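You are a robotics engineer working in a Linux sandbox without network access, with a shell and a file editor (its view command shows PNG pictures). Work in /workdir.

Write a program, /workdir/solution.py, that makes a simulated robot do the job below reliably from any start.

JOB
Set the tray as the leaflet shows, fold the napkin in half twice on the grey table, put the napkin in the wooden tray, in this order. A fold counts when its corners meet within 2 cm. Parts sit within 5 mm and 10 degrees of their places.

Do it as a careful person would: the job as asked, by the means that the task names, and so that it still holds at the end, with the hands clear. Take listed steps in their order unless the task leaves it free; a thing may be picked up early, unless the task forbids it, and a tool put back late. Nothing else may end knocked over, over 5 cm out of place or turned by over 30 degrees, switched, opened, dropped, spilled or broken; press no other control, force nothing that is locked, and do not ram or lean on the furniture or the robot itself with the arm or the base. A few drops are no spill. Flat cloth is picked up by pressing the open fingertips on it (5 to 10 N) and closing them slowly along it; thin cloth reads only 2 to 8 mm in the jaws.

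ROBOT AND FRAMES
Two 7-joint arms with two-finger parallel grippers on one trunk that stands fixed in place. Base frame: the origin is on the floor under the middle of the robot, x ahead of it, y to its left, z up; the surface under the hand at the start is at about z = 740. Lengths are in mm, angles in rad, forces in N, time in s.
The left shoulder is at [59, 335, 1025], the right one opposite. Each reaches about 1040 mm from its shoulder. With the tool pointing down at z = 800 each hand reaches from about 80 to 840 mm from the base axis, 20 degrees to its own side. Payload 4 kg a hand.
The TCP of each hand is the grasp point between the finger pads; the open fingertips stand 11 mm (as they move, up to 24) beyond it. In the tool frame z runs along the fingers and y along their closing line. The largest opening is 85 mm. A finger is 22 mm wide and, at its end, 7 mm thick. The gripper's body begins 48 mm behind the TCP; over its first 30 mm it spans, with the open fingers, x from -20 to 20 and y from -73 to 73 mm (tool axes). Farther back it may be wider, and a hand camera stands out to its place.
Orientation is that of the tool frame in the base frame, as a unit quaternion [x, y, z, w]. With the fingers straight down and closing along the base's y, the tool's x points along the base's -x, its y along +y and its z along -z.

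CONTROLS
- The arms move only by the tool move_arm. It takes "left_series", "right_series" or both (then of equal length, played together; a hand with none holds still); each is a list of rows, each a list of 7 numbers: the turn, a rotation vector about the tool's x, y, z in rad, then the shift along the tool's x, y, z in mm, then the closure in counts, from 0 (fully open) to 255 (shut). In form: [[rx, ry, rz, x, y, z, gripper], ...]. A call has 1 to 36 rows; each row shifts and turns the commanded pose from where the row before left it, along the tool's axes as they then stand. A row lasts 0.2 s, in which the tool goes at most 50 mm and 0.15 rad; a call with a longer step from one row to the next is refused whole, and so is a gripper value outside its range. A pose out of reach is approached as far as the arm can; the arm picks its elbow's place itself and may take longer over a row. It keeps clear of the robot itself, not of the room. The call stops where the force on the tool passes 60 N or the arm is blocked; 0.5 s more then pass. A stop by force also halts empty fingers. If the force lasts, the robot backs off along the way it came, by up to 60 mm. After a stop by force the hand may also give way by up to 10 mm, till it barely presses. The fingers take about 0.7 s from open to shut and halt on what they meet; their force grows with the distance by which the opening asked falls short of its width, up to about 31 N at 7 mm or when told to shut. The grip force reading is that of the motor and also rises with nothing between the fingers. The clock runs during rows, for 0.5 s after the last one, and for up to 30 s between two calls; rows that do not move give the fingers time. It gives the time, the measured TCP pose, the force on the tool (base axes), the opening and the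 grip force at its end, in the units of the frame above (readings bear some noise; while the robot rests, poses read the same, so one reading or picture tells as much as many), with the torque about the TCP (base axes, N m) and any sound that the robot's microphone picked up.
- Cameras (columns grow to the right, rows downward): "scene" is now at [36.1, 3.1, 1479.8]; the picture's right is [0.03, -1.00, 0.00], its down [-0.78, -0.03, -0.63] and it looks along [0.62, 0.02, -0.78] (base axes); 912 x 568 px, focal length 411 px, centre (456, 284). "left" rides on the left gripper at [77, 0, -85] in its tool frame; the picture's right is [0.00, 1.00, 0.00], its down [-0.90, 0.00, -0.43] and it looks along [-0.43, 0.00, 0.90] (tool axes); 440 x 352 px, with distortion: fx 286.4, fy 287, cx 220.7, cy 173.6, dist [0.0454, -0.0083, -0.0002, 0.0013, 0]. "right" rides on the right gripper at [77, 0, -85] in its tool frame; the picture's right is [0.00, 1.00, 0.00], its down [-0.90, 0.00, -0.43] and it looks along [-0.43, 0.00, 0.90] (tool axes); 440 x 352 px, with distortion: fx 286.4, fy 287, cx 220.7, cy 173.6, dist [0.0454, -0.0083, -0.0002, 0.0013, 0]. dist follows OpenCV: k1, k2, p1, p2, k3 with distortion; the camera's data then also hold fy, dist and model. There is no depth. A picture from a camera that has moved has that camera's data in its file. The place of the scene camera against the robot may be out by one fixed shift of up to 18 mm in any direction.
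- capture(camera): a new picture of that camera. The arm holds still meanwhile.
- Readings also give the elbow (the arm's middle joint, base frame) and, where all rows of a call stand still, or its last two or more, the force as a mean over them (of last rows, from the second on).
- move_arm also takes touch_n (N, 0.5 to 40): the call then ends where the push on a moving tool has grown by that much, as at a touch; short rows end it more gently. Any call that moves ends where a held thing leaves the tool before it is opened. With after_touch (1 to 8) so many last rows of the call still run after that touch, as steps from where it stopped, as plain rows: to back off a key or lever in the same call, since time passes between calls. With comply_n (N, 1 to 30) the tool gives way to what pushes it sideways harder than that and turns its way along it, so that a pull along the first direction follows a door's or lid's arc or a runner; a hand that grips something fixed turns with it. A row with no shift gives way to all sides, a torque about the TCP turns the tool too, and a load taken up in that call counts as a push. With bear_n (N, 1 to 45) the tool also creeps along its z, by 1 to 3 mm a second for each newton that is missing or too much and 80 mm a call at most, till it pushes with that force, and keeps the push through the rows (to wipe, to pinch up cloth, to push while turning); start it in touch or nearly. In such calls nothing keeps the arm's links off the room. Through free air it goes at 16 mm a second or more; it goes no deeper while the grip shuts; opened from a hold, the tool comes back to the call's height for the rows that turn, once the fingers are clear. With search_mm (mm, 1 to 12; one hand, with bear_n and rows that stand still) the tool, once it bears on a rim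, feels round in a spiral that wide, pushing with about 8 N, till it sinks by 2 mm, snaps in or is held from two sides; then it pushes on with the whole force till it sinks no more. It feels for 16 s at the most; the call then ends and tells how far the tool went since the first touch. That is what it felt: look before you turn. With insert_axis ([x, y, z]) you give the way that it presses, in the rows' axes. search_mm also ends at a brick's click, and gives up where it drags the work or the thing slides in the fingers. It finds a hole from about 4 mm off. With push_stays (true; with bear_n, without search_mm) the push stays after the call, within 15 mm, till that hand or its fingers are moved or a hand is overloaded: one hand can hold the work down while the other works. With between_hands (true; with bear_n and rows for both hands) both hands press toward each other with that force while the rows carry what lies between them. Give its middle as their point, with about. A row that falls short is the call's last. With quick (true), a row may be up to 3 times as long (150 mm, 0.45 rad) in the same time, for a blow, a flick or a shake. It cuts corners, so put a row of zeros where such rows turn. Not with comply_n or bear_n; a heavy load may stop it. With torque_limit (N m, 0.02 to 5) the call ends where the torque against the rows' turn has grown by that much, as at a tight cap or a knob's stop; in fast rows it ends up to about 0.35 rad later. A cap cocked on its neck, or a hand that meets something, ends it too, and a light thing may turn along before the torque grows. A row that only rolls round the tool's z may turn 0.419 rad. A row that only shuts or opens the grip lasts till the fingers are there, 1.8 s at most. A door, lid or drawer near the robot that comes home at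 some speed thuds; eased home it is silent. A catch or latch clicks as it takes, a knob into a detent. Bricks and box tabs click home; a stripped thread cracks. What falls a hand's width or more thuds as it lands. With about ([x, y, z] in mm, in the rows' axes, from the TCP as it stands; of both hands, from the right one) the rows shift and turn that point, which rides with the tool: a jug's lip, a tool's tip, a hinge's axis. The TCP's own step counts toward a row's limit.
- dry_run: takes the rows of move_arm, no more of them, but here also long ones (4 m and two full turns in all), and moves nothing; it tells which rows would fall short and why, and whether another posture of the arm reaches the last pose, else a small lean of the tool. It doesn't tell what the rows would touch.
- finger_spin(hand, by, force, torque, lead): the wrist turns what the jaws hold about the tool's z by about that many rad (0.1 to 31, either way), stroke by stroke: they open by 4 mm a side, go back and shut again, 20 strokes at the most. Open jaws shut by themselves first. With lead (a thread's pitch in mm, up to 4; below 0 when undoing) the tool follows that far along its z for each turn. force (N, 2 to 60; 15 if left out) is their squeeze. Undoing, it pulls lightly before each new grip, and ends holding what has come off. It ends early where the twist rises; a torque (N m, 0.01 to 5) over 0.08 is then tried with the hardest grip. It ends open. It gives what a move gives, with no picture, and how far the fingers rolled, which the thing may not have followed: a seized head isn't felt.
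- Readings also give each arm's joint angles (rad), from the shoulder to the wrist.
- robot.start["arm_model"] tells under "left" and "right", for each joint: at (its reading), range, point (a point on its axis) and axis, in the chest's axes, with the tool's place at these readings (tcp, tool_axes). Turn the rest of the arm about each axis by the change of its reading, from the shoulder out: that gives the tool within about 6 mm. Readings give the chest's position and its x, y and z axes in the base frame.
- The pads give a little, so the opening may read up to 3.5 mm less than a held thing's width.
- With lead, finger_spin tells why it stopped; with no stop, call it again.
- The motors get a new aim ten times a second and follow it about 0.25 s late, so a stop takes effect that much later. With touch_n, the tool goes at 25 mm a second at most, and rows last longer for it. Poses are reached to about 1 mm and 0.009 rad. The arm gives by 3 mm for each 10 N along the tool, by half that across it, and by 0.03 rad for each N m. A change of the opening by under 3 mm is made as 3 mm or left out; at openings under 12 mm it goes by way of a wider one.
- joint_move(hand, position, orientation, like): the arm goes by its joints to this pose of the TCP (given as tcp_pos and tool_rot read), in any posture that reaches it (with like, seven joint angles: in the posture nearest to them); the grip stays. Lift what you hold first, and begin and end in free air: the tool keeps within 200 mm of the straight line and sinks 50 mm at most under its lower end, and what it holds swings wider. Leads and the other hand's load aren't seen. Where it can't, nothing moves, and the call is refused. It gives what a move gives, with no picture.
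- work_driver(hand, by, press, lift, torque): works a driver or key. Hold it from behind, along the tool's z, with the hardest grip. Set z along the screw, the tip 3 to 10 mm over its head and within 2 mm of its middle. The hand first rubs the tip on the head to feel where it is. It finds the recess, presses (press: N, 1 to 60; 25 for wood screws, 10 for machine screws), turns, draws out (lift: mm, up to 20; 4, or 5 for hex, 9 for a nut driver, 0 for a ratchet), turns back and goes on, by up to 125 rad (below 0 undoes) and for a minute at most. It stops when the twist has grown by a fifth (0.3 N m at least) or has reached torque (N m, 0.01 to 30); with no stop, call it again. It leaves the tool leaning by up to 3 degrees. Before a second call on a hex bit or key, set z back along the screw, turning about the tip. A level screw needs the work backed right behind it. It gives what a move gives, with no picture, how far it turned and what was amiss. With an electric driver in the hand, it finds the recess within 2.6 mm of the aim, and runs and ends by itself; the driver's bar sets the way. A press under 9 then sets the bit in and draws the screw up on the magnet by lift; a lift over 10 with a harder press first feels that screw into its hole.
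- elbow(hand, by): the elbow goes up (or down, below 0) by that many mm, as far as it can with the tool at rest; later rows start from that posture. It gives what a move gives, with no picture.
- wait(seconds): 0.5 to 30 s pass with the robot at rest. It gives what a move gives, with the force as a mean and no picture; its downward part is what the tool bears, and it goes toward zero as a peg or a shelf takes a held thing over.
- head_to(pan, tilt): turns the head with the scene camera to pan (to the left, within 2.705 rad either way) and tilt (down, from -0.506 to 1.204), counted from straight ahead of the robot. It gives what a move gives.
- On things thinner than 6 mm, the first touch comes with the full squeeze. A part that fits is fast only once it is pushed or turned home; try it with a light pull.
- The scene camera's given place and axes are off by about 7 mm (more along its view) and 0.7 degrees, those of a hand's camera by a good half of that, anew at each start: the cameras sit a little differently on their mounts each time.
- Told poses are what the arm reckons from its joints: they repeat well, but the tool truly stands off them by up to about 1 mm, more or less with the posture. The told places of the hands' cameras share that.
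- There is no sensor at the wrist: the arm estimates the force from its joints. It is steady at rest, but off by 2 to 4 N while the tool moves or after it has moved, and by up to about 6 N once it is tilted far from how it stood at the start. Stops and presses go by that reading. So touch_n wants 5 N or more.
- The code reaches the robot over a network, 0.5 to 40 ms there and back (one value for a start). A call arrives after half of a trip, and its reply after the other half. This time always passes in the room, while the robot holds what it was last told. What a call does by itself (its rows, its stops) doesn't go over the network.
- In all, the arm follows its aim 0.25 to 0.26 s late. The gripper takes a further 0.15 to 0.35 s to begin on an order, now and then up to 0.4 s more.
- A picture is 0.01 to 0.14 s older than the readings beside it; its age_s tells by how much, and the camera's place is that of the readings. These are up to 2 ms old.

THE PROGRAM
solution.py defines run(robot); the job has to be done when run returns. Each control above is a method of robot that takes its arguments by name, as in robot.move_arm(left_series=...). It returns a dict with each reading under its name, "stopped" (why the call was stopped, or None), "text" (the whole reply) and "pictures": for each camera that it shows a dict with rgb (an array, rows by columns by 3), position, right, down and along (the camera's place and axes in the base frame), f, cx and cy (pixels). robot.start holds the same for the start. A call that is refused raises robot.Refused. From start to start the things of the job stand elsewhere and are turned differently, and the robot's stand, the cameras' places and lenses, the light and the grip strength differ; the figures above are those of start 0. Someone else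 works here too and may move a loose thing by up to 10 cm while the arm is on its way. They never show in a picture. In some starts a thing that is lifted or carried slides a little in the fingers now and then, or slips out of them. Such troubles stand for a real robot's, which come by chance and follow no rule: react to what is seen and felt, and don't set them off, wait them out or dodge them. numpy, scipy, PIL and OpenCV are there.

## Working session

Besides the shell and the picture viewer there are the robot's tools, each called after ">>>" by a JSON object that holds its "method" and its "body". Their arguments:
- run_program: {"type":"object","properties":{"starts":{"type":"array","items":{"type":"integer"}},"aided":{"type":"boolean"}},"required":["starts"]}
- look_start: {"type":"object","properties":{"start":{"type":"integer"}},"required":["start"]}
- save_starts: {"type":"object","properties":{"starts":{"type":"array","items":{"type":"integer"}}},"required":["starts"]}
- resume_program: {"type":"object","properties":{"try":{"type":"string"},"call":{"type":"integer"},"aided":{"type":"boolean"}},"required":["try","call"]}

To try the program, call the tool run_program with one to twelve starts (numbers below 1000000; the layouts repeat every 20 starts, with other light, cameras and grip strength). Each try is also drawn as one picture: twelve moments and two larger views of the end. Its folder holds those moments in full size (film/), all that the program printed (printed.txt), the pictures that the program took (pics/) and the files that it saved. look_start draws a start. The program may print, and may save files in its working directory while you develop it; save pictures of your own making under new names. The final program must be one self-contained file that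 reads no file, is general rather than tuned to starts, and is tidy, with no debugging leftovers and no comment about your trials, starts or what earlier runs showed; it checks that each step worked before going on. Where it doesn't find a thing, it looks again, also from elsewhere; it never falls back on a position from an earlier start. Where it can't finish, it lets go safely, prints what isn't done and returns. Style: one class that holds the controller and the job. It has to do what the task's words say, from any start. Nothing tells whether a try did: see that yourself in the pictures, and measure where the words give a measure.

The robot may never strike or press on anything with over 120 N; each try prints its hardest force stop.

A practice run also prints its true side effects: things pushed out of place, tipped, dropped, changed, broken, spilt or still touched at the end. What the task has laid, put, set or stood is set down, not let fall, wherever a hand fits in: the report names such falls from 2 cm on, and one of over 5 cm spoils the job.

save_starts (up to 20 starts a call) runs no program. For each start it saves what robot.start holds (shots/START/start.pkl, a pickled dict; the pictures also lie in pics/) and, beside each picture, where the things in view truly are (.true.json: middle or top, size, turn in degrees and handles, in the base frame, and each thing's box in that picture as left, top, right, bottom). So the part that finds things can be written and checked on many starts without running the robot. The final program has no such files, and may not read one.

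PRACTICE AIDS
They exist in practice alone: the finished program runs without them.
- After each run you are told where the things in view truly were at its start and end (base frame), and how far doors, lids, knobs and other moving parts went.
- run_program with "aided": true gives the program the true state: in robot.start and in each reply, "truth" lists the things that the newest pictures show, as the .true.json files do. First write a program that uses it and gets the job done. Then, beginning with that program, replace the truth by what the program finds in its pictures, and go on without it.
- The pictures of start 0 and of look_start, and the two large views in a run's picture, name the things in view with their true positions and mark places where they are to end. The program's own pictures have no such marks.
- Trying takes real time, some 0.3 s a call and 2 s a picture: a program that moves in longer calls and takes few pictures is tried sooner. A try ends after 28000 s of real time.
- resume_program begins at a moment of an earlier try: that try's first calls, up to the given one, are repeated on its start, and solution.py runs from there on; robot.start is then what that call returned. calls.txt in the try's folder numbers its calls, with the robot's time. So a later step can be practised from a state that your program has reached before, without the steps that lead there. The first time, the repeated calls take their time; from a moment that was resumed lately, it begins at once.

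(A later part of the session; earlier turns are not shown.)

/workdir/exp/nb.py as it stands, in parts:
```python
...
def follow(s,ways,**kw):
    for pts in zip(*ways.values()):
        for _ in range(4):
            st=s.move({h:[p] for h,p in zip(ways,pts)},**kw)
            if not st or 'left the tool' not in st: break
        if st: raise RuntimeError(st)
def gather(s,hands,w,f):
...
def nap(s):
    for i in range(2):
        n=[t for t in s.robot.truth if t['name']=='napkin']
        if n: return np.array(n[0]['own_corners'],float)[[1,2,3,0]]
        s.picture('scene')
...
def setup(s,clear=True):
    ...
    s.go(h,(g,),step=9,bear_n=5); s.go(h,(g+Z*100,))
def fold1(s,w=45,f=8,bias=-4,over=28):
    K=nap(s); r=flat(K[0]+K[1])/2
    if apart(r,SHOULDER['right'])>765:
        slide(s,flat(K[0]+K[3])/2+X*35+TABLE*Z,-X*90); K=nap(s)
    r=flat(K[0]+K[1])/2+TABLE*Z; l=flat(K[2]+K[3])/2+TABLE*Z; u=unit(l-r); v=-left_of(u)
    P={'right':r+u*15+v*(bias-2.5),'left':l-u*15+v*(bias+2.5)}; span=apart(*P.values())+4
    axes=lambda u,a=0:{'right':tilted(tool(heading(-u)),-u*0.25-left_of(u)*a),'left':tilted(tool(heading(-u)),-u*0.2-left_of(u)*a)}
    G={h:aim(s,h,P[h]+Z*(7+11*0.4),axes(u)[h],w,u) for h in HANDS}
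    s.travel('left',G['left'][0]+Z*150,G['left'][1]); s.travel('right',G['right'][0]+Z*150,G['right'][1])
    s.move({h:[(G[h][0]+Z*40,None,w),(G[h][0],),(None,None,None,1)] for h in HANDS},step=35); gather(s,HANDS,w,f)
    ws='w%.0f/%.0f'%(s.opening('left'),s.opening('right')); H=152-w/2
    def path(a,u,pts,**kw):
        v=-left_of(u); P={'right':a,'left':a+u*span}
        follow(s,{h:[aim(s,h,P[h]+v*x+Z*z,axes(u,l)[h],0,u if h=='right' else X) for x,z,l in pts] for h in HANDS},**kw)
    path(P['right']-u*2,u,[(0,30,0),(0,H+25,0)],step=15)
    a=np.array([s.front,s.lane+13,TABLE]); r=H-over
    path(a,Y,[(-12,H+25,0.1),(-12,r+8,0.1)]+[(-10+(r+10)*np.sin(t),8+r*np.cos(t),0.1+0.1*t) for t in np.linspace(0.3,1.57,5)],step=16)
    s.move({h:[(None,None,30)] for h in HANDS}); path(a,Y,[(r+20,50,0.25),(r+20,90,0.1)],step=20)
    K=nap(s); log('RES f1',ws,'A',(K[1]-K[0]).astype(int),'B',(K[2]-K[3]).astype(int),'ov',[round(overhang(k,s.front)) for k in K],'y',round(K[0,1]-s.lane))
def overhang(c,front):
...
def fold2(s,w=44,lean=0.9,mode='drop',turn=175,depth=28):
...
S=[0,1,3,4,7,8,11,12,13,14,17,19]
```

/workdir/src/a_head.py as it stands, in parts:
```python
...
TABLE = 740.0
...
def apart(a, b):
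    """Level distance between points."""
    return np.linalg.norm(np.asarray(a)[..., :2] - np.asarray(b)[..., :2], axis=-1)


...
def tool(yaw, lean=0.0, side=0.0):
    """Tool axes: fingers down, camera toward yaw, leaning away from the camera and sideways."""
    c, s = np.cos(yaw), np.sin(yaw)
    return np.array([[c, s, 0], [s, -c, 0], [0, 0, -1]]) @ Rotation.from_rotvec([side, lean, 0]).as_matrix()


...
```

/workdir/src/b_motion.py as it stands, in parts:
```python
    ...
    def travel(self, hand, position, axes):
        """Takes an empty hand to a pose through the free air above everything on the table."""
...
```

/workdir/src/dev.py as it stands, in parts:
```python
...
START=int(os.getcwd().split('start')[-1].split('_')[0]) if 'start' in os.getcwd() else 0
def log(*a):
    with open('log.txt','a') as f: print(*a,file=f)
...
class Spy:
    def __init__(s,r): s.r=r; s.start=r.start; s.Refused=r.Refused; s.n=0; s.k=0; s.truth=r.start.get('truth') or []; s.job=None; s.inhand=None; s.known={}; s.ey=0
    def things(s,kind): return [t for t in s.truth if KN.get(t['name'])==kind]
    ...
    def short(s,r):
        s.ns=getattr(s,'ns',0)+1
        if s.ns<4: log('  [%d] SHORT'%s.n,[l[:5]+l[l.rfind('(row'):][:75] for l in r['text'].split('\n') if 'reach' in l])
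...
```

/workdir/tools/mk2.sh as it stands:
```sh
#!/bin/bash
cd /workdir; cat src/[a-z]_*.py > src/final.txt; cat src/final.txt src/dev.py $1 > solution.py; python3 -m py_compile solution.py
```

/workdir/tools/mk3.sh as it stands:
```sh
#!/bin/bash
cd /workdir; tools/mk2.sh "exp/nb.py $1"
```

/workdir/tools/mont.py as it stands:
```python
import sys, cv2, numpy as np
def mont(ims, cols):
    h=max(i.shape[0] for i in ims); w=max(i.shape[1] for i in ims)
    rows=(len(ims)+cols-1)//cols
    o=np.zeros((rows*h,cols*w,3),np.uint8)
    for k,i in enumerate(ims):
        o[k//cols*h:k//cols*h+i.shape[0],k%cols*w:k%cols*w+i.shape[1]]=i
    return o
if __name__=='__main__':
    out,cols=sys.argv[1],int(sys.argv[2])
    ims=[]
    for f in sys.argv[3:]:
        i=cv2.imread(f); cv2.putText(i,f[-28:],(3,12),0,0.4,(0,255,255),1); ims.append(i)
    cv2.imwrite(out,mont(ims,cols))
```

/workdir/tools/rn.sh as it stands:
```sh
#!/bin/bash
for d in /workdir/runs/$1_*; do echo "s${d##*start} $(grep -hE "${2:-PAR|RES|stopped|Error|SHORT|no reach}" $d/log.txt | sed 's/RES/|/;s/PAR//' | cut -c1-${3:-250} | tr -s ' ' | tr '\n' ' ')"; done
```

>>> {"method": "run_program", "body": {"starts": [13,33,53,73,93,113], "aided": true}}

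```text
start 13: the program ran to its end; ended at 148 s after 57 calls; force stops 0; side effects: none; picture: runs/036_start13/film.png
truly, at the start (base frame, mm): breakfast tray middle [659.0, -137.0, 751.0], turned -92.0 degrees; egg cup middle [403.0, -153.0, 758.0], turned 93.0 degrees; boiled egg middle [409.0, 40.0, 772.0], turned 85.0 degrees; egg cup middle [490.0, -140.0, 758.0], turned 89.0 degrees; boiled egg middle [403.0, -33.0, 772.0], turned 85.0 degrees; egg spoon middle [460.0, -214.0, 748.0], turned -100.0 degrees; egg spoon middle [458.0, -293.0, 748.0], turned -97.0 degrees; salt pot middle [453.0, -369.0, 768.0], turned -73.0 degrees; pepper pot middle [386.0, -405.0, 768.0], turned -19.0 degrees; mustard pot middle [603.0, -385.0, 757.0], turned -42.0 degrees; mustard lid middle [401.0, 203.0, 754.0], turned -108.0 degrees; napkin middle [605.0, 246.0, 740.0], its own corners [[455.0, 410.0, 741.0], [442.0, 108.0, 741.0], [745.0, 89.0, 741.0], [758.0, 391.0, 741.0]], 100% lying open; grey table top [697.0, 34.0, 740.0], turned 90.0 degrees; wooden tray top [661.0, -57.0, 748.0], turned -92.0 degrees; pulp holder middle [406.0, 3.0, 749.0], turned 85.0 degrees
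truly, at the end (base frame, mm): breakfast tray middle [659.0, -137.0, 751.0], turned -92.0 degrees; egg cup middle [403.0, -153.0, 758.0], turned 93.0 degrees; boiled egg middle [409.0, 40.0, 772.0], turned 85.0 degrees; egg cup middle [490.0, -140.0, 758.0], turned 89.0 degrees; boiled egg middle [403.0, -33.0, 772.0], turned 85.0 degrees; egg spoon middle [460.0, -214.0, 748.0], turned -100.0 degrees; egg spoon middle [458.0, -293.0, 748.0], turned -97.0 degrees; salt pot middle [453.0, -369.0, 768.0], turned -73.0 degrees; pepper pot middle [386.0, -405.0, 768.0], turned -19.0 degrees; mustard pot middle [603.0, -385.0, 757.0], turned -42.0 degrees; mustard lid middle [656.0, -272.0, 772.0], turned -165.0 degrees; napkin middle [626.0, 202.0, 741.0], its own corners [[470.0, 360.0, 741.0], [472.0, 57.0, 741.0], [769.0, 51.0, 741.0], [774.0, 352.0, 741.0]], 100% lying open; grey table top [697.0, 34.0, 740.0], turned 90.0 degrees; breakfast leaflet middle [920.0, -189.0, 873.0], turned -92.0 degrees; pulp holder middle [406.0, 3.0, 749.0], turned 85.0 degrees

start 33: the program ran to its end; ended at 123 s after 45 calls; force stops 0; side effects: none; picture: runs/036_start33/film.png
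truly, at the start (base frame, mm): breakfast tray middle [659.0, -137.0, 751.0], turned -92.0 degrees; egg cup middle [403.0, -153.0, 758.0], turned 92.0 degrees; boiled egg middle [409.0, 40.0, 772.0], turned 85.0 degrees; egg cup middle [490.0, -140.0, 758.0], turned 89.0 degrees; boiled egg middle [403.0, -34.0, 772.0], turned 85.0 degrees; egg spoon middle [460.0, -214.0, 748.0], turned -100.0 degrees; egg spoon middle [458.0, -293.0, 748.0], turned -97.0 degrees; salt pot middle [453.0, -370.0, 768.0], turned -73.0 degrees; pepper pot middle [386.0, -405.0, 768.0], turned -19.0 degrees; mustard pot middle [603.0, -386.0, 757.0], turned -42.0 degrees; mustard lid middle [401.0, 203.0, 754.0], turned -108.0 degrees; napkin middle [605.0, 246.0, 740.0], its own corners [[455.0, 410.0, 741.0], [442.0, 108.0, 741.0], [745.0, 88.0, 741.0], [759.0, 391.0, 741.0]], 100% lying open; grey table top [697.0, 34.0, 740.0], turned 90.0 degrees; wooden tray top [661.0, -57.0, 748.0], turned -92.0 degrees; pulp holder middle [406.0, 3.0, 749.0], turned 85.0 degrees; breakfast leaflet middle [920.0, -190.0, 873.0], turned -92.0 degrees
truly, at the end (base frame, mm): breakfast tray middle [659.0, -137.0, 751.0], turned -92.0 degrees; egg cup middle [403.0, -153.0, 758.0], turned 92.0 degrees; boiled egg middle [409.0, 40.0, 772.0], turned 85.0 degrees; egg cup middle [490.0, -140.0, 758.0], turned 89.0 degrees; boiled egg middle [403.0, -34.0, 772.0], turned 85.0 degrees; egg spoon middle [460.0, -214.0, 748.0], turned -100.0 degrees; egg spoon middle [458.0, -293.0, 748.0], turned -97.0 degrees; salt pot middle [453.0, -370.0, 768.0], turned -73.0 degrees; pepper pot middle [386.0, -405.0, 768.0], turned -19.0 degrees; mustard pot middle [603.0, -386.0, 757.0], turned -42.0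 degrees; mustard lid middle [655.0, -271.0, 772.0], turned -165.0 degrees; napkin middle [624.0, 201.0, 741.0], its own corners [[468.0, 358.0, 741.0], [472.0, 55.0, 741.0], [764.0, 52.0, 741.0], [771.0, 350.0, 741.0]], 100% lying open; grey table top [697.0, 34.0, 740.0], turned 90.0 degrees; wooden tray top [661.0, -57.0, 748.0], turned -92.0 degrees; breakfast leaflet middle [920.0, -190.0, 873.0], turned -92.0 degrees; pulp holder middle [406.0, 3.0, 749.0], turned 85.0 degrees

start 53: the program ran to its end; ended at 90 s after 33 calls; force stops 0; side effects: none; picture: runs/036_start53/film.png
truly, at the start (base frame, mm): breakfast tray middle [659.0, -137.0, 751.0], turned -92.0 degrees; egg cup middle [403.0, -153.0, 758.0], turned 92.0 degrees; boiled egg middle [409.0, 40.0, 772.0], turned 85.0 degrees; egg cup middle [490.0, -140.0, 758.0], turned 89.0 degrees; boiled egg middle [403.0, -34.0, 772.0], turned 85.0 degrees; egg spoon middle [460.0, -214.0, 748.0], turned -100.0 degrees; egg spoon middle [458.0, -293.0, 748.0], turned -97.0 degrees; salt pot middle [453.0, -370.0, 768.0], turned -73.0 degrees; pepper pot middle [386.0, -405.0, 768.0], turned -19.0 degrees; mustard pot middle [603.0, -386.0, 757.0], turned -42.0 degrees; mustard lid middle [401.0, 203.0, 754.0], turned -108.0 degrees; napkin middle [605.0, 246.0, 740.0], its own corners [[455.0, 410.0, 741.0], [442.0, 108.0, 741.0], [745.0, 88.0, 741.0], [759.0, 391.0, 741.0]], 100% lying open; grey table top [697.0, 34.0, 740.0], turned 90.0 degrees; wooden tray top [661.0, -57.0, 748.0], turned -92.0 degrees; pulp holder middle [406.0, 3.0, 749.0], turned 85.0 degrees; breakfast leaflet middle [920.0, -190.0, 873.0], turned -92.0 degrees
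truly, at the end (base frame, mm): breakfast tray middle [659.0, -137.0, 751.0], turned -92.0 degrees; egg cup middle [403.0, -153.0, 758.0], turned 92.0 degrees; boiled egg middle [409.0, 40.0, 772.0], turned 85.0 degrees; egg cup middle [490.0, -140.0, 758.0], turned 89.0 degrees; boiled egg middle [403.0, -34.0, 772.0], turned 85.0 degrees; egg spoon middle [460.0, -214.0, 748.0], turned -100.0 degrees; egg spoon middle [458.0, -293.0, 748.0], turned -97.0 degrees; salt pot middle [453.0, -370.0, 768.0], turned -73.0 degrees; pepper pot middle [386.0, -405.0, 768.0], turned -19.0 degrees; mustard pot middle [603.0, -386.0, 757.0], turned -42.0 degrees; mustard lid middle [653.0, -273.0, 772.0], turned -165.0 degrees; napkin middle [630.0, 213.0, 741.0], its own corners [[466.0, 362.0, 741.0], [483.0, 59.0, 741.0], [784.0, 70.0, 741.0], [770.0, 371.0, 741.0]], 100% lying open; grey table top [697.0, 34.0, 740.0], turned 90.0 degrees; breakfast leaflet middle [920.0, -190.0, 873.0], turned -92.0 degrees; pulp holder middle [406.0, 3.0, 749.0], turned 85.0 degrees

start 73: the program ran to its end; ended at 144 s after 57 calls; force stops 0; side effects: none; picture: runs/036_start73/film.png
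truly, at the start (base frame, mm): breakfast tray middle [659.0, -137.0, 751.0], turned -92.0 degrees; egg cup middle [403.0, -153.0, 758.0], turned 92.0 degrees; boiled egg middle [409.0, 40.0, 772.0], turned 85.0 degrees; egg cup middle [490.0, -140.0, 758.0], turned 89.0 degrees; boiled egg middle [403.0, -34.0, 772.0], turned 85.0 degrees; egg spoon middle [460.0, -214.0, 748.0], turned -100.0 degrees; egg spoon middle [458.0, -293.0, 748.0], turned -97.0 degrees; salt pot middle [453.0, -370.0, 768.0], turned -73.0 degrees; pepper pot middle [386.0, -405.0, 768.0], turned -19.0 degrees; mustard pot middle [603.0, -386.0, 757.0], turned -42.0 degrees; mustard lid middle [401.0, 203.0, 754.0], turned -108.0 degrees; napkin middle [605.0, 246.0, 740.0], its own corners [[455.0, 410.0, 741.0], [442.0, 108.0, 741.0], [745.0, 88.0, 741.0], [759.0, 391.0, 741.0]], 100% lying open; grey table top [697.0, 34.0, 740.0], turned 90.0 degrees; wooden tray top [661.0, -57.0, 748.0], turned -92.0 degrees; pulp holder middle [406.0, 3.0, 749.0], turned 85.0 degrees
truly, at the end (base frame, mm): breakfast tray middle [659.0, -137.0, 751.0], turned -92.0 degrees; egg cup middle [403.0, -153.0, 758.0], turned 92.0 degrees; boiled egg middle [409.0, 40.0, 772.0], turned 85.0 degrees; egg cup middle [490.0, -140.0, 758.0], turned 89.0 degrees; boiled egg middle [403.0, -34.0, 772.0], turned 85.0 degrees; egg spoon middle [460.0, -214.0, 748.0], turned -100.0 degrees; egg spoon middle [458.0, -293.0, 748.0], turned -97.0 degrees; salt pot middle [453.0, -370.0, 768.0], turned -73.0 degrees; pepper pot middle [386.0, -405.0, 768.0], turned -19.0 degrees; mustard pot middle [603.0, -386.0, 757.0], turned -42.0 degrees; mustard lid middle [657.0, -271.0, 772.0], turned -165.0 degrees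; napkin middle [671.0, 329.0, 741.0], its own corners [[552.0, 499.0, 726.0], [488.0, 220.0, 741.0], [784.0, 152.0, 741.0], [842.0, 448.0, 741.0]], 100% lying open; grey table top [697.0, 34.0, 740.0], turned 90.0 degrees; wooden tray top [661.0, -57.0, 748.0], turned -92.0 degrees; pulp holder middle [406.0, 3.0, 749.0], turned 85.0 degrees

start 93: the program ran to its end; ended at 205 s after 81 calls; force stops 0; side effects: none; picture: runs/036_start93/film.png
truly, at the start (base frame, mm): breakfast tray middle [659.0, -137.0, 751.0], turned -92.0 degrees; egg cup middle [403.0, -153.0, 758.0], turned 93.0 degrees; boiled egg middle [409.0, 40.0, 772.0], turned 85.0 degrees; egg cup middle [490.0, -140.0, 758.0], turned 89.0 degrees; boiled egg middle [403.0, -33.0, 772.0], turned 85.0 degrees; egg spoon middle [460.0, -214.0, 748.0], turned -100.0 degrees; egg spoon middle [458.0, -293.0, 748.0], turned -97.0 degrees; salt pot middle [453.0, -369.0, 768.0], turned -73.0 degrees; pepper pot middle [386.0, -405.0, 768.0], turned -19.0 degrees; mustard pot middle [603.0, -385.0, 757.0], turned -42.0 degrees; mustard lid middle [401.0, 203.0, 754.0], turned -108.0 degrees; napkin middle [605.0, 246.0, 740.0], its own corners [[455.0, 410.0, 741.0], [442.0, 108.0, 741.0], [745.0, 89.0, 741.0], [758.0, 391.0, 741.0]], 100% lying open; grey table top [697.0, 34.0, 740.0], turned 90.0 degrees; wooden tray top [661.0, -57.0, 748.0], turned -92.0 degrees; pulp holder middle [406.0, 3.0, 749.0], turned 85.0 degrees
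truly, at the end (base frame, mm): breakfast tray middle [659.0, -137.0, 751.0], turned -92.0 degrees; egg cup middle [403.0, -153.0, 758.0], turned 93.0 degrees; boiled egg middle [409.0, 40.0, 772.0], turned 85.0 degrees; egg cup middle [490.0, -140.0, 758.0], turned 89.0 degrees; boiled egg middle [403.0, -33.0, 772.0], turned 85.0 degrees; egg spoon middle [460.0, -214.0, 748.0], turned -100.0 degrees; egg spoon middle [458.0, -293.0, 748.0], turned -97.0 degrees; salt pot middle [453.0, -369.0, 768.0], turned -73.0 degrees; pepper pot middle [386.0, -405.0, 768.0], turned -19.0 degrees; mustard pot middle [603.0, -385.0, 757.0], turned -42.0 degrees; mustard lid middle [657.0, -271.0, 772.0], turned -166.0 degrees; napkin middle [624.0, 346.0, 743.0], its own corners [[522.0, 500.0, 723.0], [465.0, 219.0, 741.0], [765.0, 201.0, 741.0], [726.0, 498.0, 740.0]], 87% lying open; grey table top [697.0, 34.0, 740.0], turned 90.0 degrees; wooden tray top [661.0, -57.0, 748.0], turned -92.0 degrees; pulp holder middle [406.0, 3.0, 749.0], turned 85.0 degrees

start 113: the program ran to its end; ended at 258 s after 119 calls; force stops 0; side effects: none; picture: runs/036_start113/film.png
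truly, at the start (base frame, mm): breakfast tray middle [659.0, -137.0, 751.0], turned -92.0 degrees; egg cup middle [403.0, -153.0, 758.0], turned 93.0 degrees; boiled egg middle [409.0, 40.0, 772.0], turned 85.0 degrees; egg cup middle [490.0, -140.0, 758.0], turned 89.0 degrees; boiled egg middle [403.0, -33.0, 772.0], turned 85.0 degrees; egg spoon middle [460.0, -214.0, 748.0], turned -100.0 degrees; egg spoon middle [458.0, -293.0, 748.0], turned -97.0 degrees; salt pot middle [453.0, -369.0, 768.0], turned -73.0 degrees; pepper pot middle [386.0, -405.0, 768.0], turned -19.0 degrees; mustard pot middle [603.0, -385.0, 757.0], turned -42.0 degrees; mustard lid middle [401.0, 203.0, 754.0], turned -108.0 degrees; napkin middle [605.0, 246.0, 740.0], its own corners [[455.0, 410.0, 741.0], [442.0, 108.0, 741.0], [745.0, 89.0, 741.0], [758.0, 391.0, 741.0]], 100% lying open; grey table top [697.0, 34.0, 740.0], turned 90.0 degrees; wooden tray top [661.0, -57.0, 748.0], turned -92.0 degrees; pulp holder middle [406.0, 3.0, 749.0], turned 85.0 degrees
truly, at the end (base frame, mm): breakfast tray middle [659.0, -137.0, 751.0], turned -92.0 degrees; egg cup middle [403.0, -153.0, 758.0], turned 93.0 degrees; boiled egg middle [409.0, 40.0, 772.0], turned 85.0 degrees; egg cup middle [490.0, -140.0, 758.0], turned 89.0 degrees; boiled egg middle [403.0, -33.0, 772.0], turned 85.0 degrees; egg spoon middle [460.0, -214.0, 748.0], turned -100.0 degrees; egg spoon middle [458.0, -293.0, 748.0], turned -97.0 degrees; salt pot middle [453.0, -369.0, 768.0], turned -73.0 degrees; pepper pot middle [386.0, -405.0, 768.0], turned -19.0 degrees; mustard pot middle [603.0, -385.0, 757.0], turned -42.0 degrees; mustard lid middle [653.0, -272.0, 772.0], turned -165.0 degrees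; napkin middle [635.0, 333.0, 741.0], its own corners [[529.0, 500.0, 723.0], [457.0, 223.0, 741.0], [754.0, 164.0, 741.0], [784.0, 464.0, 741.0]], 96% lying open; wooden tray top [661.0, -57.0, 748.0], turned -92.0 degrees; pulp holder middle [406.0, 3.0, 749.0], turned 85.0 degrees
```

```bash
cd /workdir; grep -hE "RES|Error|SHORT|real" runs/036*/log.txt | cut -c1-220
```

```text
RES L 36 0:1/3(w2 L304) 3:2/3(w2 L294) -3:-1/4(w3 L286) 6:12/2(w4 L286) -6:-4/-4(w6 L288) 9:9/7(w3 L278) -9:-7/-1(w2 L270) 12:14/14(w0 L276) -12:-9/-13(w2 L280)
TypeError: unsupported operand type(s) for +: 'function' and 'int'
real 571 clock 251.6 calls 117
TypeError: unsupported operand type(s) for +: 'function' and 'int'
real 321 clock 140.8 calls 55
TypeError: unsupported operand type(s) for +: 'function' and 'int'
real 280 clock 114.8 calls 43
TypeError: unsupported operand type(s) for +: 'function' and 'int'
real 178 clock 83.6 calls 31
TypeError: unsupported operand type(s) for +: 'function' and 'int'
real 327 clock 134.2 calls 55
TypeError: unsupported operand type(s) for +: 'function' and 'int'
real 467 clock 197.6 calls 79
```

```bash
cd /workdir; python3 - <<'E'
s=open('src/dev.py').read()
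s=s.replace("s.ns=getattr(s,'ns',0)+1","s.ns+=1").replace("s.known={}; s.ey=0","s.known={}; s.ey=0; s.ns=0")
open('src/dev.py','w').write(s)
s=open('exp/nb.py').read()
s=s.replace("P={'right':r+u*15+v*(bias-2.5),'left':l-u*15+v*(bias+2.5)}; span=apart(*P.values())+4","P={'right':r+u*ins+v*(bias-3),'left':l-u*ins+v*(bias+3.5)}; span=apart(*P.values())+4")
s=s.replace("def fold1(s,w=45,f=8,bias=-4,over=28):","def fold1(s,w=45,f=8,bias=0,over=28,ins=15):").replace("s.lane+13,TABLE","s.lane+ins-2,TABLE")
s=s.replace("    K=nap(s); log('RES f1'","    s.travel('right',np.array([s.front,-150,950.]),tool(np.pi/2+0.5,0,0.3))\n    K=nap(s); log('RES f1'")
s=s.replace("        if st: raise RuntimeError(st)","        if st or 'out of reach' in s.now['text']: raise RuntimeError(str(st)[:60])")
open('exp/nb.py','w').write(s)
E
cat > exp/n1.py <<'E'
def main(s):
    k=S.index(START%20); V=dict(w=(45,60,45)[k%3],ins=(15,22,25)[k%3]); W=dict(lean=(0.9,0.55)[k%2],mode=('drop','press')[k//2%2],turn=(175,160,190)[k//4]); log('PAR',*V.values(),*W.values())
    setup(s); fold1(s,**V); fold2(s,**W)
E
tools/mk3.sh exp/n1.py; sed -i 's/cut -c1-${3:-250}/cut -c1-${3:-220}/; s/| tr .\\n. . .)"; done/| tr "\\n" " ")" | cut -c1-520; done/' tools/rn.sh; cat tools/rn.sh
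```

```text
#!/bin/bash
for d in /workdir/runs/$1_*; do echo "s${d##*start} $(grep -hE "${2:-PAR|RES|stopped|Error|SHORT|no reach}" $d/log.txt | sed 's/RES/|/;s/PAR//' | cut -c1-${3:-220} | tr -s ' ' | tr "\n" " ")" | cut -c1-520; done
```

>>> {"method": "run_program", "body": {"starts": [0,1,3,4], "aided": true}}

```text
start 0: the program ran to its end; ended at 182 s after 77 calls; force stops 0; side effects: none; picture: runs/037_start0/film.png
truly, at the start (base frame, mm): breakfast tray middle [717.0, -252.0, 751.0], turned 100.0 degrees; egg cup middle [463.0, -140.0, 758.0], turned 90.0 degrees; boiled egg middle [499.0, 12.0, 772.0], turned 90.0 degrees; egg cup middle [531.0, -153.0, 758.0], turned 90.0 degrees; boiled egg middle [499.0, -62.0, 772.0], turned 90.0 degrees; egg spoon middle [493.0, -227.0, 748.0], turned -84.0 degrees; egg spoon middle [472.0, -289.0, 748.0], turned 102.0 degrees; salt pot middle [469.0, -373.0, 768.0], turned -24.0 degrees; pepper pot middle [415.0, -359.0, 768.0], turned 13.0 degrees; mustard pot middle [536.0, -370.0, 757.0], turned -4.0 degrees; mustard lid middle [480.0, 159.0, 754.0], turned 70.0 degrees; napkin middle [710.0, 268.0, 740.0], its own corners [[528.0, 395.0, 741.0], [582.0, 97.0, 741.0], [882.0, 146.0, 741.0], [827.0, 444.0, 741.0]], 100% lying open; grey table top [747.0, 34.0, 740.0], turned 90.0 degrees; wooden tray top [731.0, -330.0, 748.0], turned 100.0 degrees; pulp holder middle [499.0, -25.0, 749.0], turned 90.0 degrees
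truly, at the end (base frame, mm): egg cup middle [463.0, -140.0, 758.0], turned 90.0 degrees; boiled egg middle [499.0, 12.0, 772.0], turned 90.0 degrees; egg cup middle [531.0, -153.0, 758.0], turned 90.0 degrees; boiled egg middle [499.0, -62.0, 772.0], turned 90.0 degrees; napkin middle [480.0, 130.0, 744.0], its own corners [[402.0, 62.0, 741.0], [400.0, 60.0, 743.0], [411.0, 55.0, 743.0], [418.0, 58.0, 742.0]], 27% lying open

start 1: the program ran to its end; ended at 186 s after 75 calls; force stops 0; side effects: none; picture: runs/037_start1/film.png
truly, at the start (base frame, mm): breakfast tray middle [617.0, -150.0, 751.0], turned -84.0 degrees; egg cup middle [313.0, -157.0, 758.0], turned -179.0 degrees; boiled egg middle [379.0, 13.0, 772.0], turned 82.0 degrees; egg cup middle [415.0, -150.0, 758.0], turned -52.0 degrees; boiled egg middle [375.0, 215.0, 768.0], turned -179.0 degrees; egg spoon middle [311.0, -405.0, 748.0], turned 0.0 degrees; egg spoon middle [369.0, -254.0, 748.0], turned 91.0 degrees; salt pot middle [442.0, -372.0, 768.0], turned -102.0 degrees; pepper pot middle [362.0, -354.0, 768.0], turned 79.0 degrees; mustard pot middle [426.0, -319.0, 757.0], turned 95.0 degrees; mustard lid middle [357.0, 143.0, 754.0], turned -23.0 degrees; napkin middle [594.0, 258.0, 740.0], its own corners [[428.0, 405.0, 741.0], [447.0, 103.0, 741.0], [750.0, 117.0, 741.0], [731.0, 419.0, 741.0]], 100% lying open; grey table top [647.0, 34.0, 740.0], turned 90.0 degrees; wooden tray top [608.0, -70.0, 748.0], turned -84.0 degrees; pulp holder middle [374.0, -24.0, 749.0], turned 82.0 degrees; breakfast leaflet middle [876.0, -166.0, 873.0], turned -90.0 degrees
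truly, at the end (base frame, mm): boiled egg middle [379.0, 13.0, 772.0], turned 82.0 degrees; napkin middle [319.0, 128.0, 732.0], its own corners [[304.0, 53.0, 741.0], [261.0, 215.0, 603.0], [288.0, 81.0, 725.0], [305.0, 199.0, 741.0]], 27% lying open

start 3: the program ran to its end; ended at 162 s after 64 calls; force stops 1, the hardest at 82 N; side effects: none; picture: runs/037_start3/film.png
truly, at the start (base frame, mm): breakfast tray middle [603.0, -129.0, 751.0], turned -91.0 degrees; egg cup middle [537.0, -404.0, 758.0], turned 169.0 degrees; boiled egg middle [355.0, 156.0, 768.0], turned 179.0 degrees; egg cup middle [406.0, -152.0, 758.0], turned 102.0 degrees; boiled egg middle [369.0, -68.0, 772.0], turned 92.0 degrees; egg spoon middle [354.0, -217.0, 748.0], turned 82.0 degrees; egg spoon middle [395.0, -264.0, 748.0], turned -88.0 degrees; salt pot middle [369.0, -375.0, 768.0], turned -112.0 degrees; pepper pot middle [370.0, -316.0, 768.0], turned -131.0 degrees; mustard pot middle [435.0, -346.0, 757.0], turned -53.0 degrees; mustard lid middle [302.0, 87.0, 754.0], turned -159.0 degrees; napkin middle [601.0, 273.0, 740.0], its own corners [[424.0, 407.0, 741.0], [466.0, 108.0, 741.0], [768.0, 144.0, 741.0], [726.0, 444.0, 741.0]], 100% lying open; grey table top [647.0, 34.0, 740.0], turned 90.0 degrees; wooden tray top [604.0, -49.0, 748.0], turned -91.0 degrees; pulp holder middle [368.0, -31.0, 749.0], turned 92.0 degrees; breakfast leaflet middle [853.0, -160.0, 873.0], turned -87.0 degrees
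truly, at the end (base frame, mm): napkin middle [367.0, 343.0, 748.0], its own corners [[319.0, 476.0, 741.0], [348.0, 220.0, 741.0], [492.0, 400.0, 741.0], [295.0, 402.0, 740.0]], 39% lying open

start 4: the program ran to its end; ended at 169 s after 73 calls; force stops 0; side effects: none; picture: runs/037_start4/film.png
truly, at the start (base frame, mm): breakfast tray middle [572.0, -165.0, 751.0], turned -84.0 degrees; egg cup middle [310.0, -127.0, 758.0], turned 23.0 degrees; boiled egg middle [369.0, 46.0, 772.0], turned 89.0 degrees; egg cup middle [399.0, -145.0, 758.0], turned 91.0 degrees; boiled egg middle [289.0, 62.0, 768.0], turned -154.0 degrees; egg spoon middle [369.0, -223.0, 748.0], turned -90.0 degrees; egg spoon middle [355.0, -280.0, 748.0], turned -89.0 degrees; salt pot middle [351.0, -337.0, 768.0], turned 45.0 degrees; pepper pot middle [273.0, -414.0, 768.0], turned 68.0 degrees; mustard pot middle [371.0, -397.0, 757.0], turned 17.0 degrees; mustard lid middle [305.0, 192.0, 754.0], turned 4.0 degrees; napkin middle [570.0, 256.0, 740.0], its own corners [[405.0, 405.0, 741.0], [421.0, 103.0, 741.0], [725.0, 113.0, 741.0], [709.0, 415.0, 741.0]], 100% lying open; grey table top [597.0, 34.0, 740.0], turned 90.0 degrees; wooden tray top [564.0, -86.0, 748.0], turned -84.0 degrees; pulp holder middle [368.0, 9.0, 749.0], turned 89.0 degrees; breakfast leaflet middle [828.0, -180.0, 873.0], turned -91.0 degrees
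truly, at the end (base frame, mm): boiled egg middle [369.0, 46.0, 772.0], turned 89.0 degrees; boiled egg middle [289.0, 62.0, 768.0], turned -154.0 degrees; napkin middle [277.0, 185.0, 743.0], its own corners [[236.0, 102.0, 694.0], [232.0, 105.0, 738.0], [232.0, 109.0, 736.0], [242.0, 83.0, 739.0]], 22% lying open
```

```bash
cd /workdir; tools/rn.sh 037
```

```text
s0  45 15 0.9 drop 175 | f1 w2/4 A [11 -8 0] B [ 4 -5 0] ov [21, 10, -1, 3] y 3 | f2 in [[-3, 0, -28], [-16, 0, -31]] w3/2 hang [[-15, -52, 27], [-24, -47, 27]] B [-17 -26] [15 -5 0] down 13,-5 19,-13 4,-9 M39 rel 12,-1 8,-2 -7,2 M19 -> 11,-5 18,-2 2,2 M18 z [3 3 2 1] 
s1  60 22 0.55 drop 175 | f1 w3/2 A [ 30 -16 4] B [ 5 -17 0] ov [23, -8, -7, -2] y 9  [33] SHORT ['right(row 2: joint 4 at its end (1 is at the shoulder); short by 23.0 mm and 0.0'] | f2 in [[0, 0, -24], [-31, -25, -25]] w0/2 hang [[-28, 101, 2], [-14, -101, 36]] B [-23 35] [ 4 143 -1] down -2,-43 19,61 15,-83 M144 rel 26,-135 43,-17 42,-163 M217 -> 27,-134 44,-16 43,-162 M217 z [-137 -15 1  
s3  45 25 0.9 press 175  [17] stopped: row 5 (right hand): the held thing left the tool; the comma [612. 140. 845.] w 0.0 F [0.6, -0.3, 0.1] | f1 w4/0 A [ 91 212 0] B [ -7 -83 1] ov [-78, -169, 23, 16] y 118  [39] stopped: row 3 (left hand): the force on the tool passed its limit a [282. 322. 759.] w 0.0 F [1.8, -2.1, 0.7]  [57] SHORT ["right(row 12: the arm would meet the robot's body; short by 9.0 mm and 0.0 rad)"]  if st or 'out of reach' in s.now['text']: raise RuntimeError(str(st)[:60]) RuntimeError: None  [61
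s4  45 15 0.55 press 175 | f1 w2/5 A [ 2 2 -1] B [9 2 4] ov [10, 8, 20, 31] y -8  [29] SHORT ['right(row 1: joint 4 at its end (1 is at the shoulder); short by 19.0 mm and 0.0']  [39] stopped: row 3 (left hand): the held thing left the tool; the comman [233. 122. 777.] w 2.2 F [2.1, -0.1, -2.3] | f2 in [[0, 0, -31], [-2, -1, -26]] w0/2 hang [[-30, -103, 36], [-29, -95, 46]] B [-48 -11] [ 18 -28 40] down 2,2 17,-42 11,-24 M91 rel 0,4 10,-22 4,-3 M49 -> 0,4 10,-22 4,-3 M49 z [ -2 -4 -1 -46] 
```

```bash
cd /workdir; cat tools/crop.py; cd runs/037_start0; python3 -c "
import cv2,numpy as np
a=[cv2.imread(f+'.png') for f in ('s0','s1')]; a=[cv2.resize(x[120:420,180:555],(440,352)) for x in a]
b=[cv2.imread(f+'.png') for f in ('k','l','s2','s3','f2')]
a=a+b+[np.zeros((352,440,3),np.uint8)]
cv2.imwrite('../../view/a.png',np.vstack([np.hstack(a[:4]),np.hstack(a[4:])]))"; ls film | head -20
```

```text
import sys,glob; sys.path.insert(0,'/workdir/tools')
from mont import mont
import cv2,os
cols=int(sys.argv[1]); sc=float(sys.argv[2]); x0,y0,x1,y1=map(int,sys.argv[3].split(',')); ims=[]
for g in sys.argv[4:]:
    for f in sorted(glob.glob('/workdir/runs/'+g+'.png')):
        i=cv2.resize(cv2.imread(f)[y0:y1,x0:x1],None,fx=sc,fy=sc,interpolation=cv2.INTER_CUBIC); cv2.putText(i,f.split('start')[-1][:-4],(3,14),0,0.45,(0,255,255),1); ims.append(i)
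cv2.imwrite('/workdir/view/a.png',mont(ims,cols))
00_0s.png
01_16s.png
02_34s.png
03_50s.png
04_76s.png
05_93s.png
06_119s.png
07_130s.png
08_144s.png
09_145s.png
10_171s.png
11_182s.png
```

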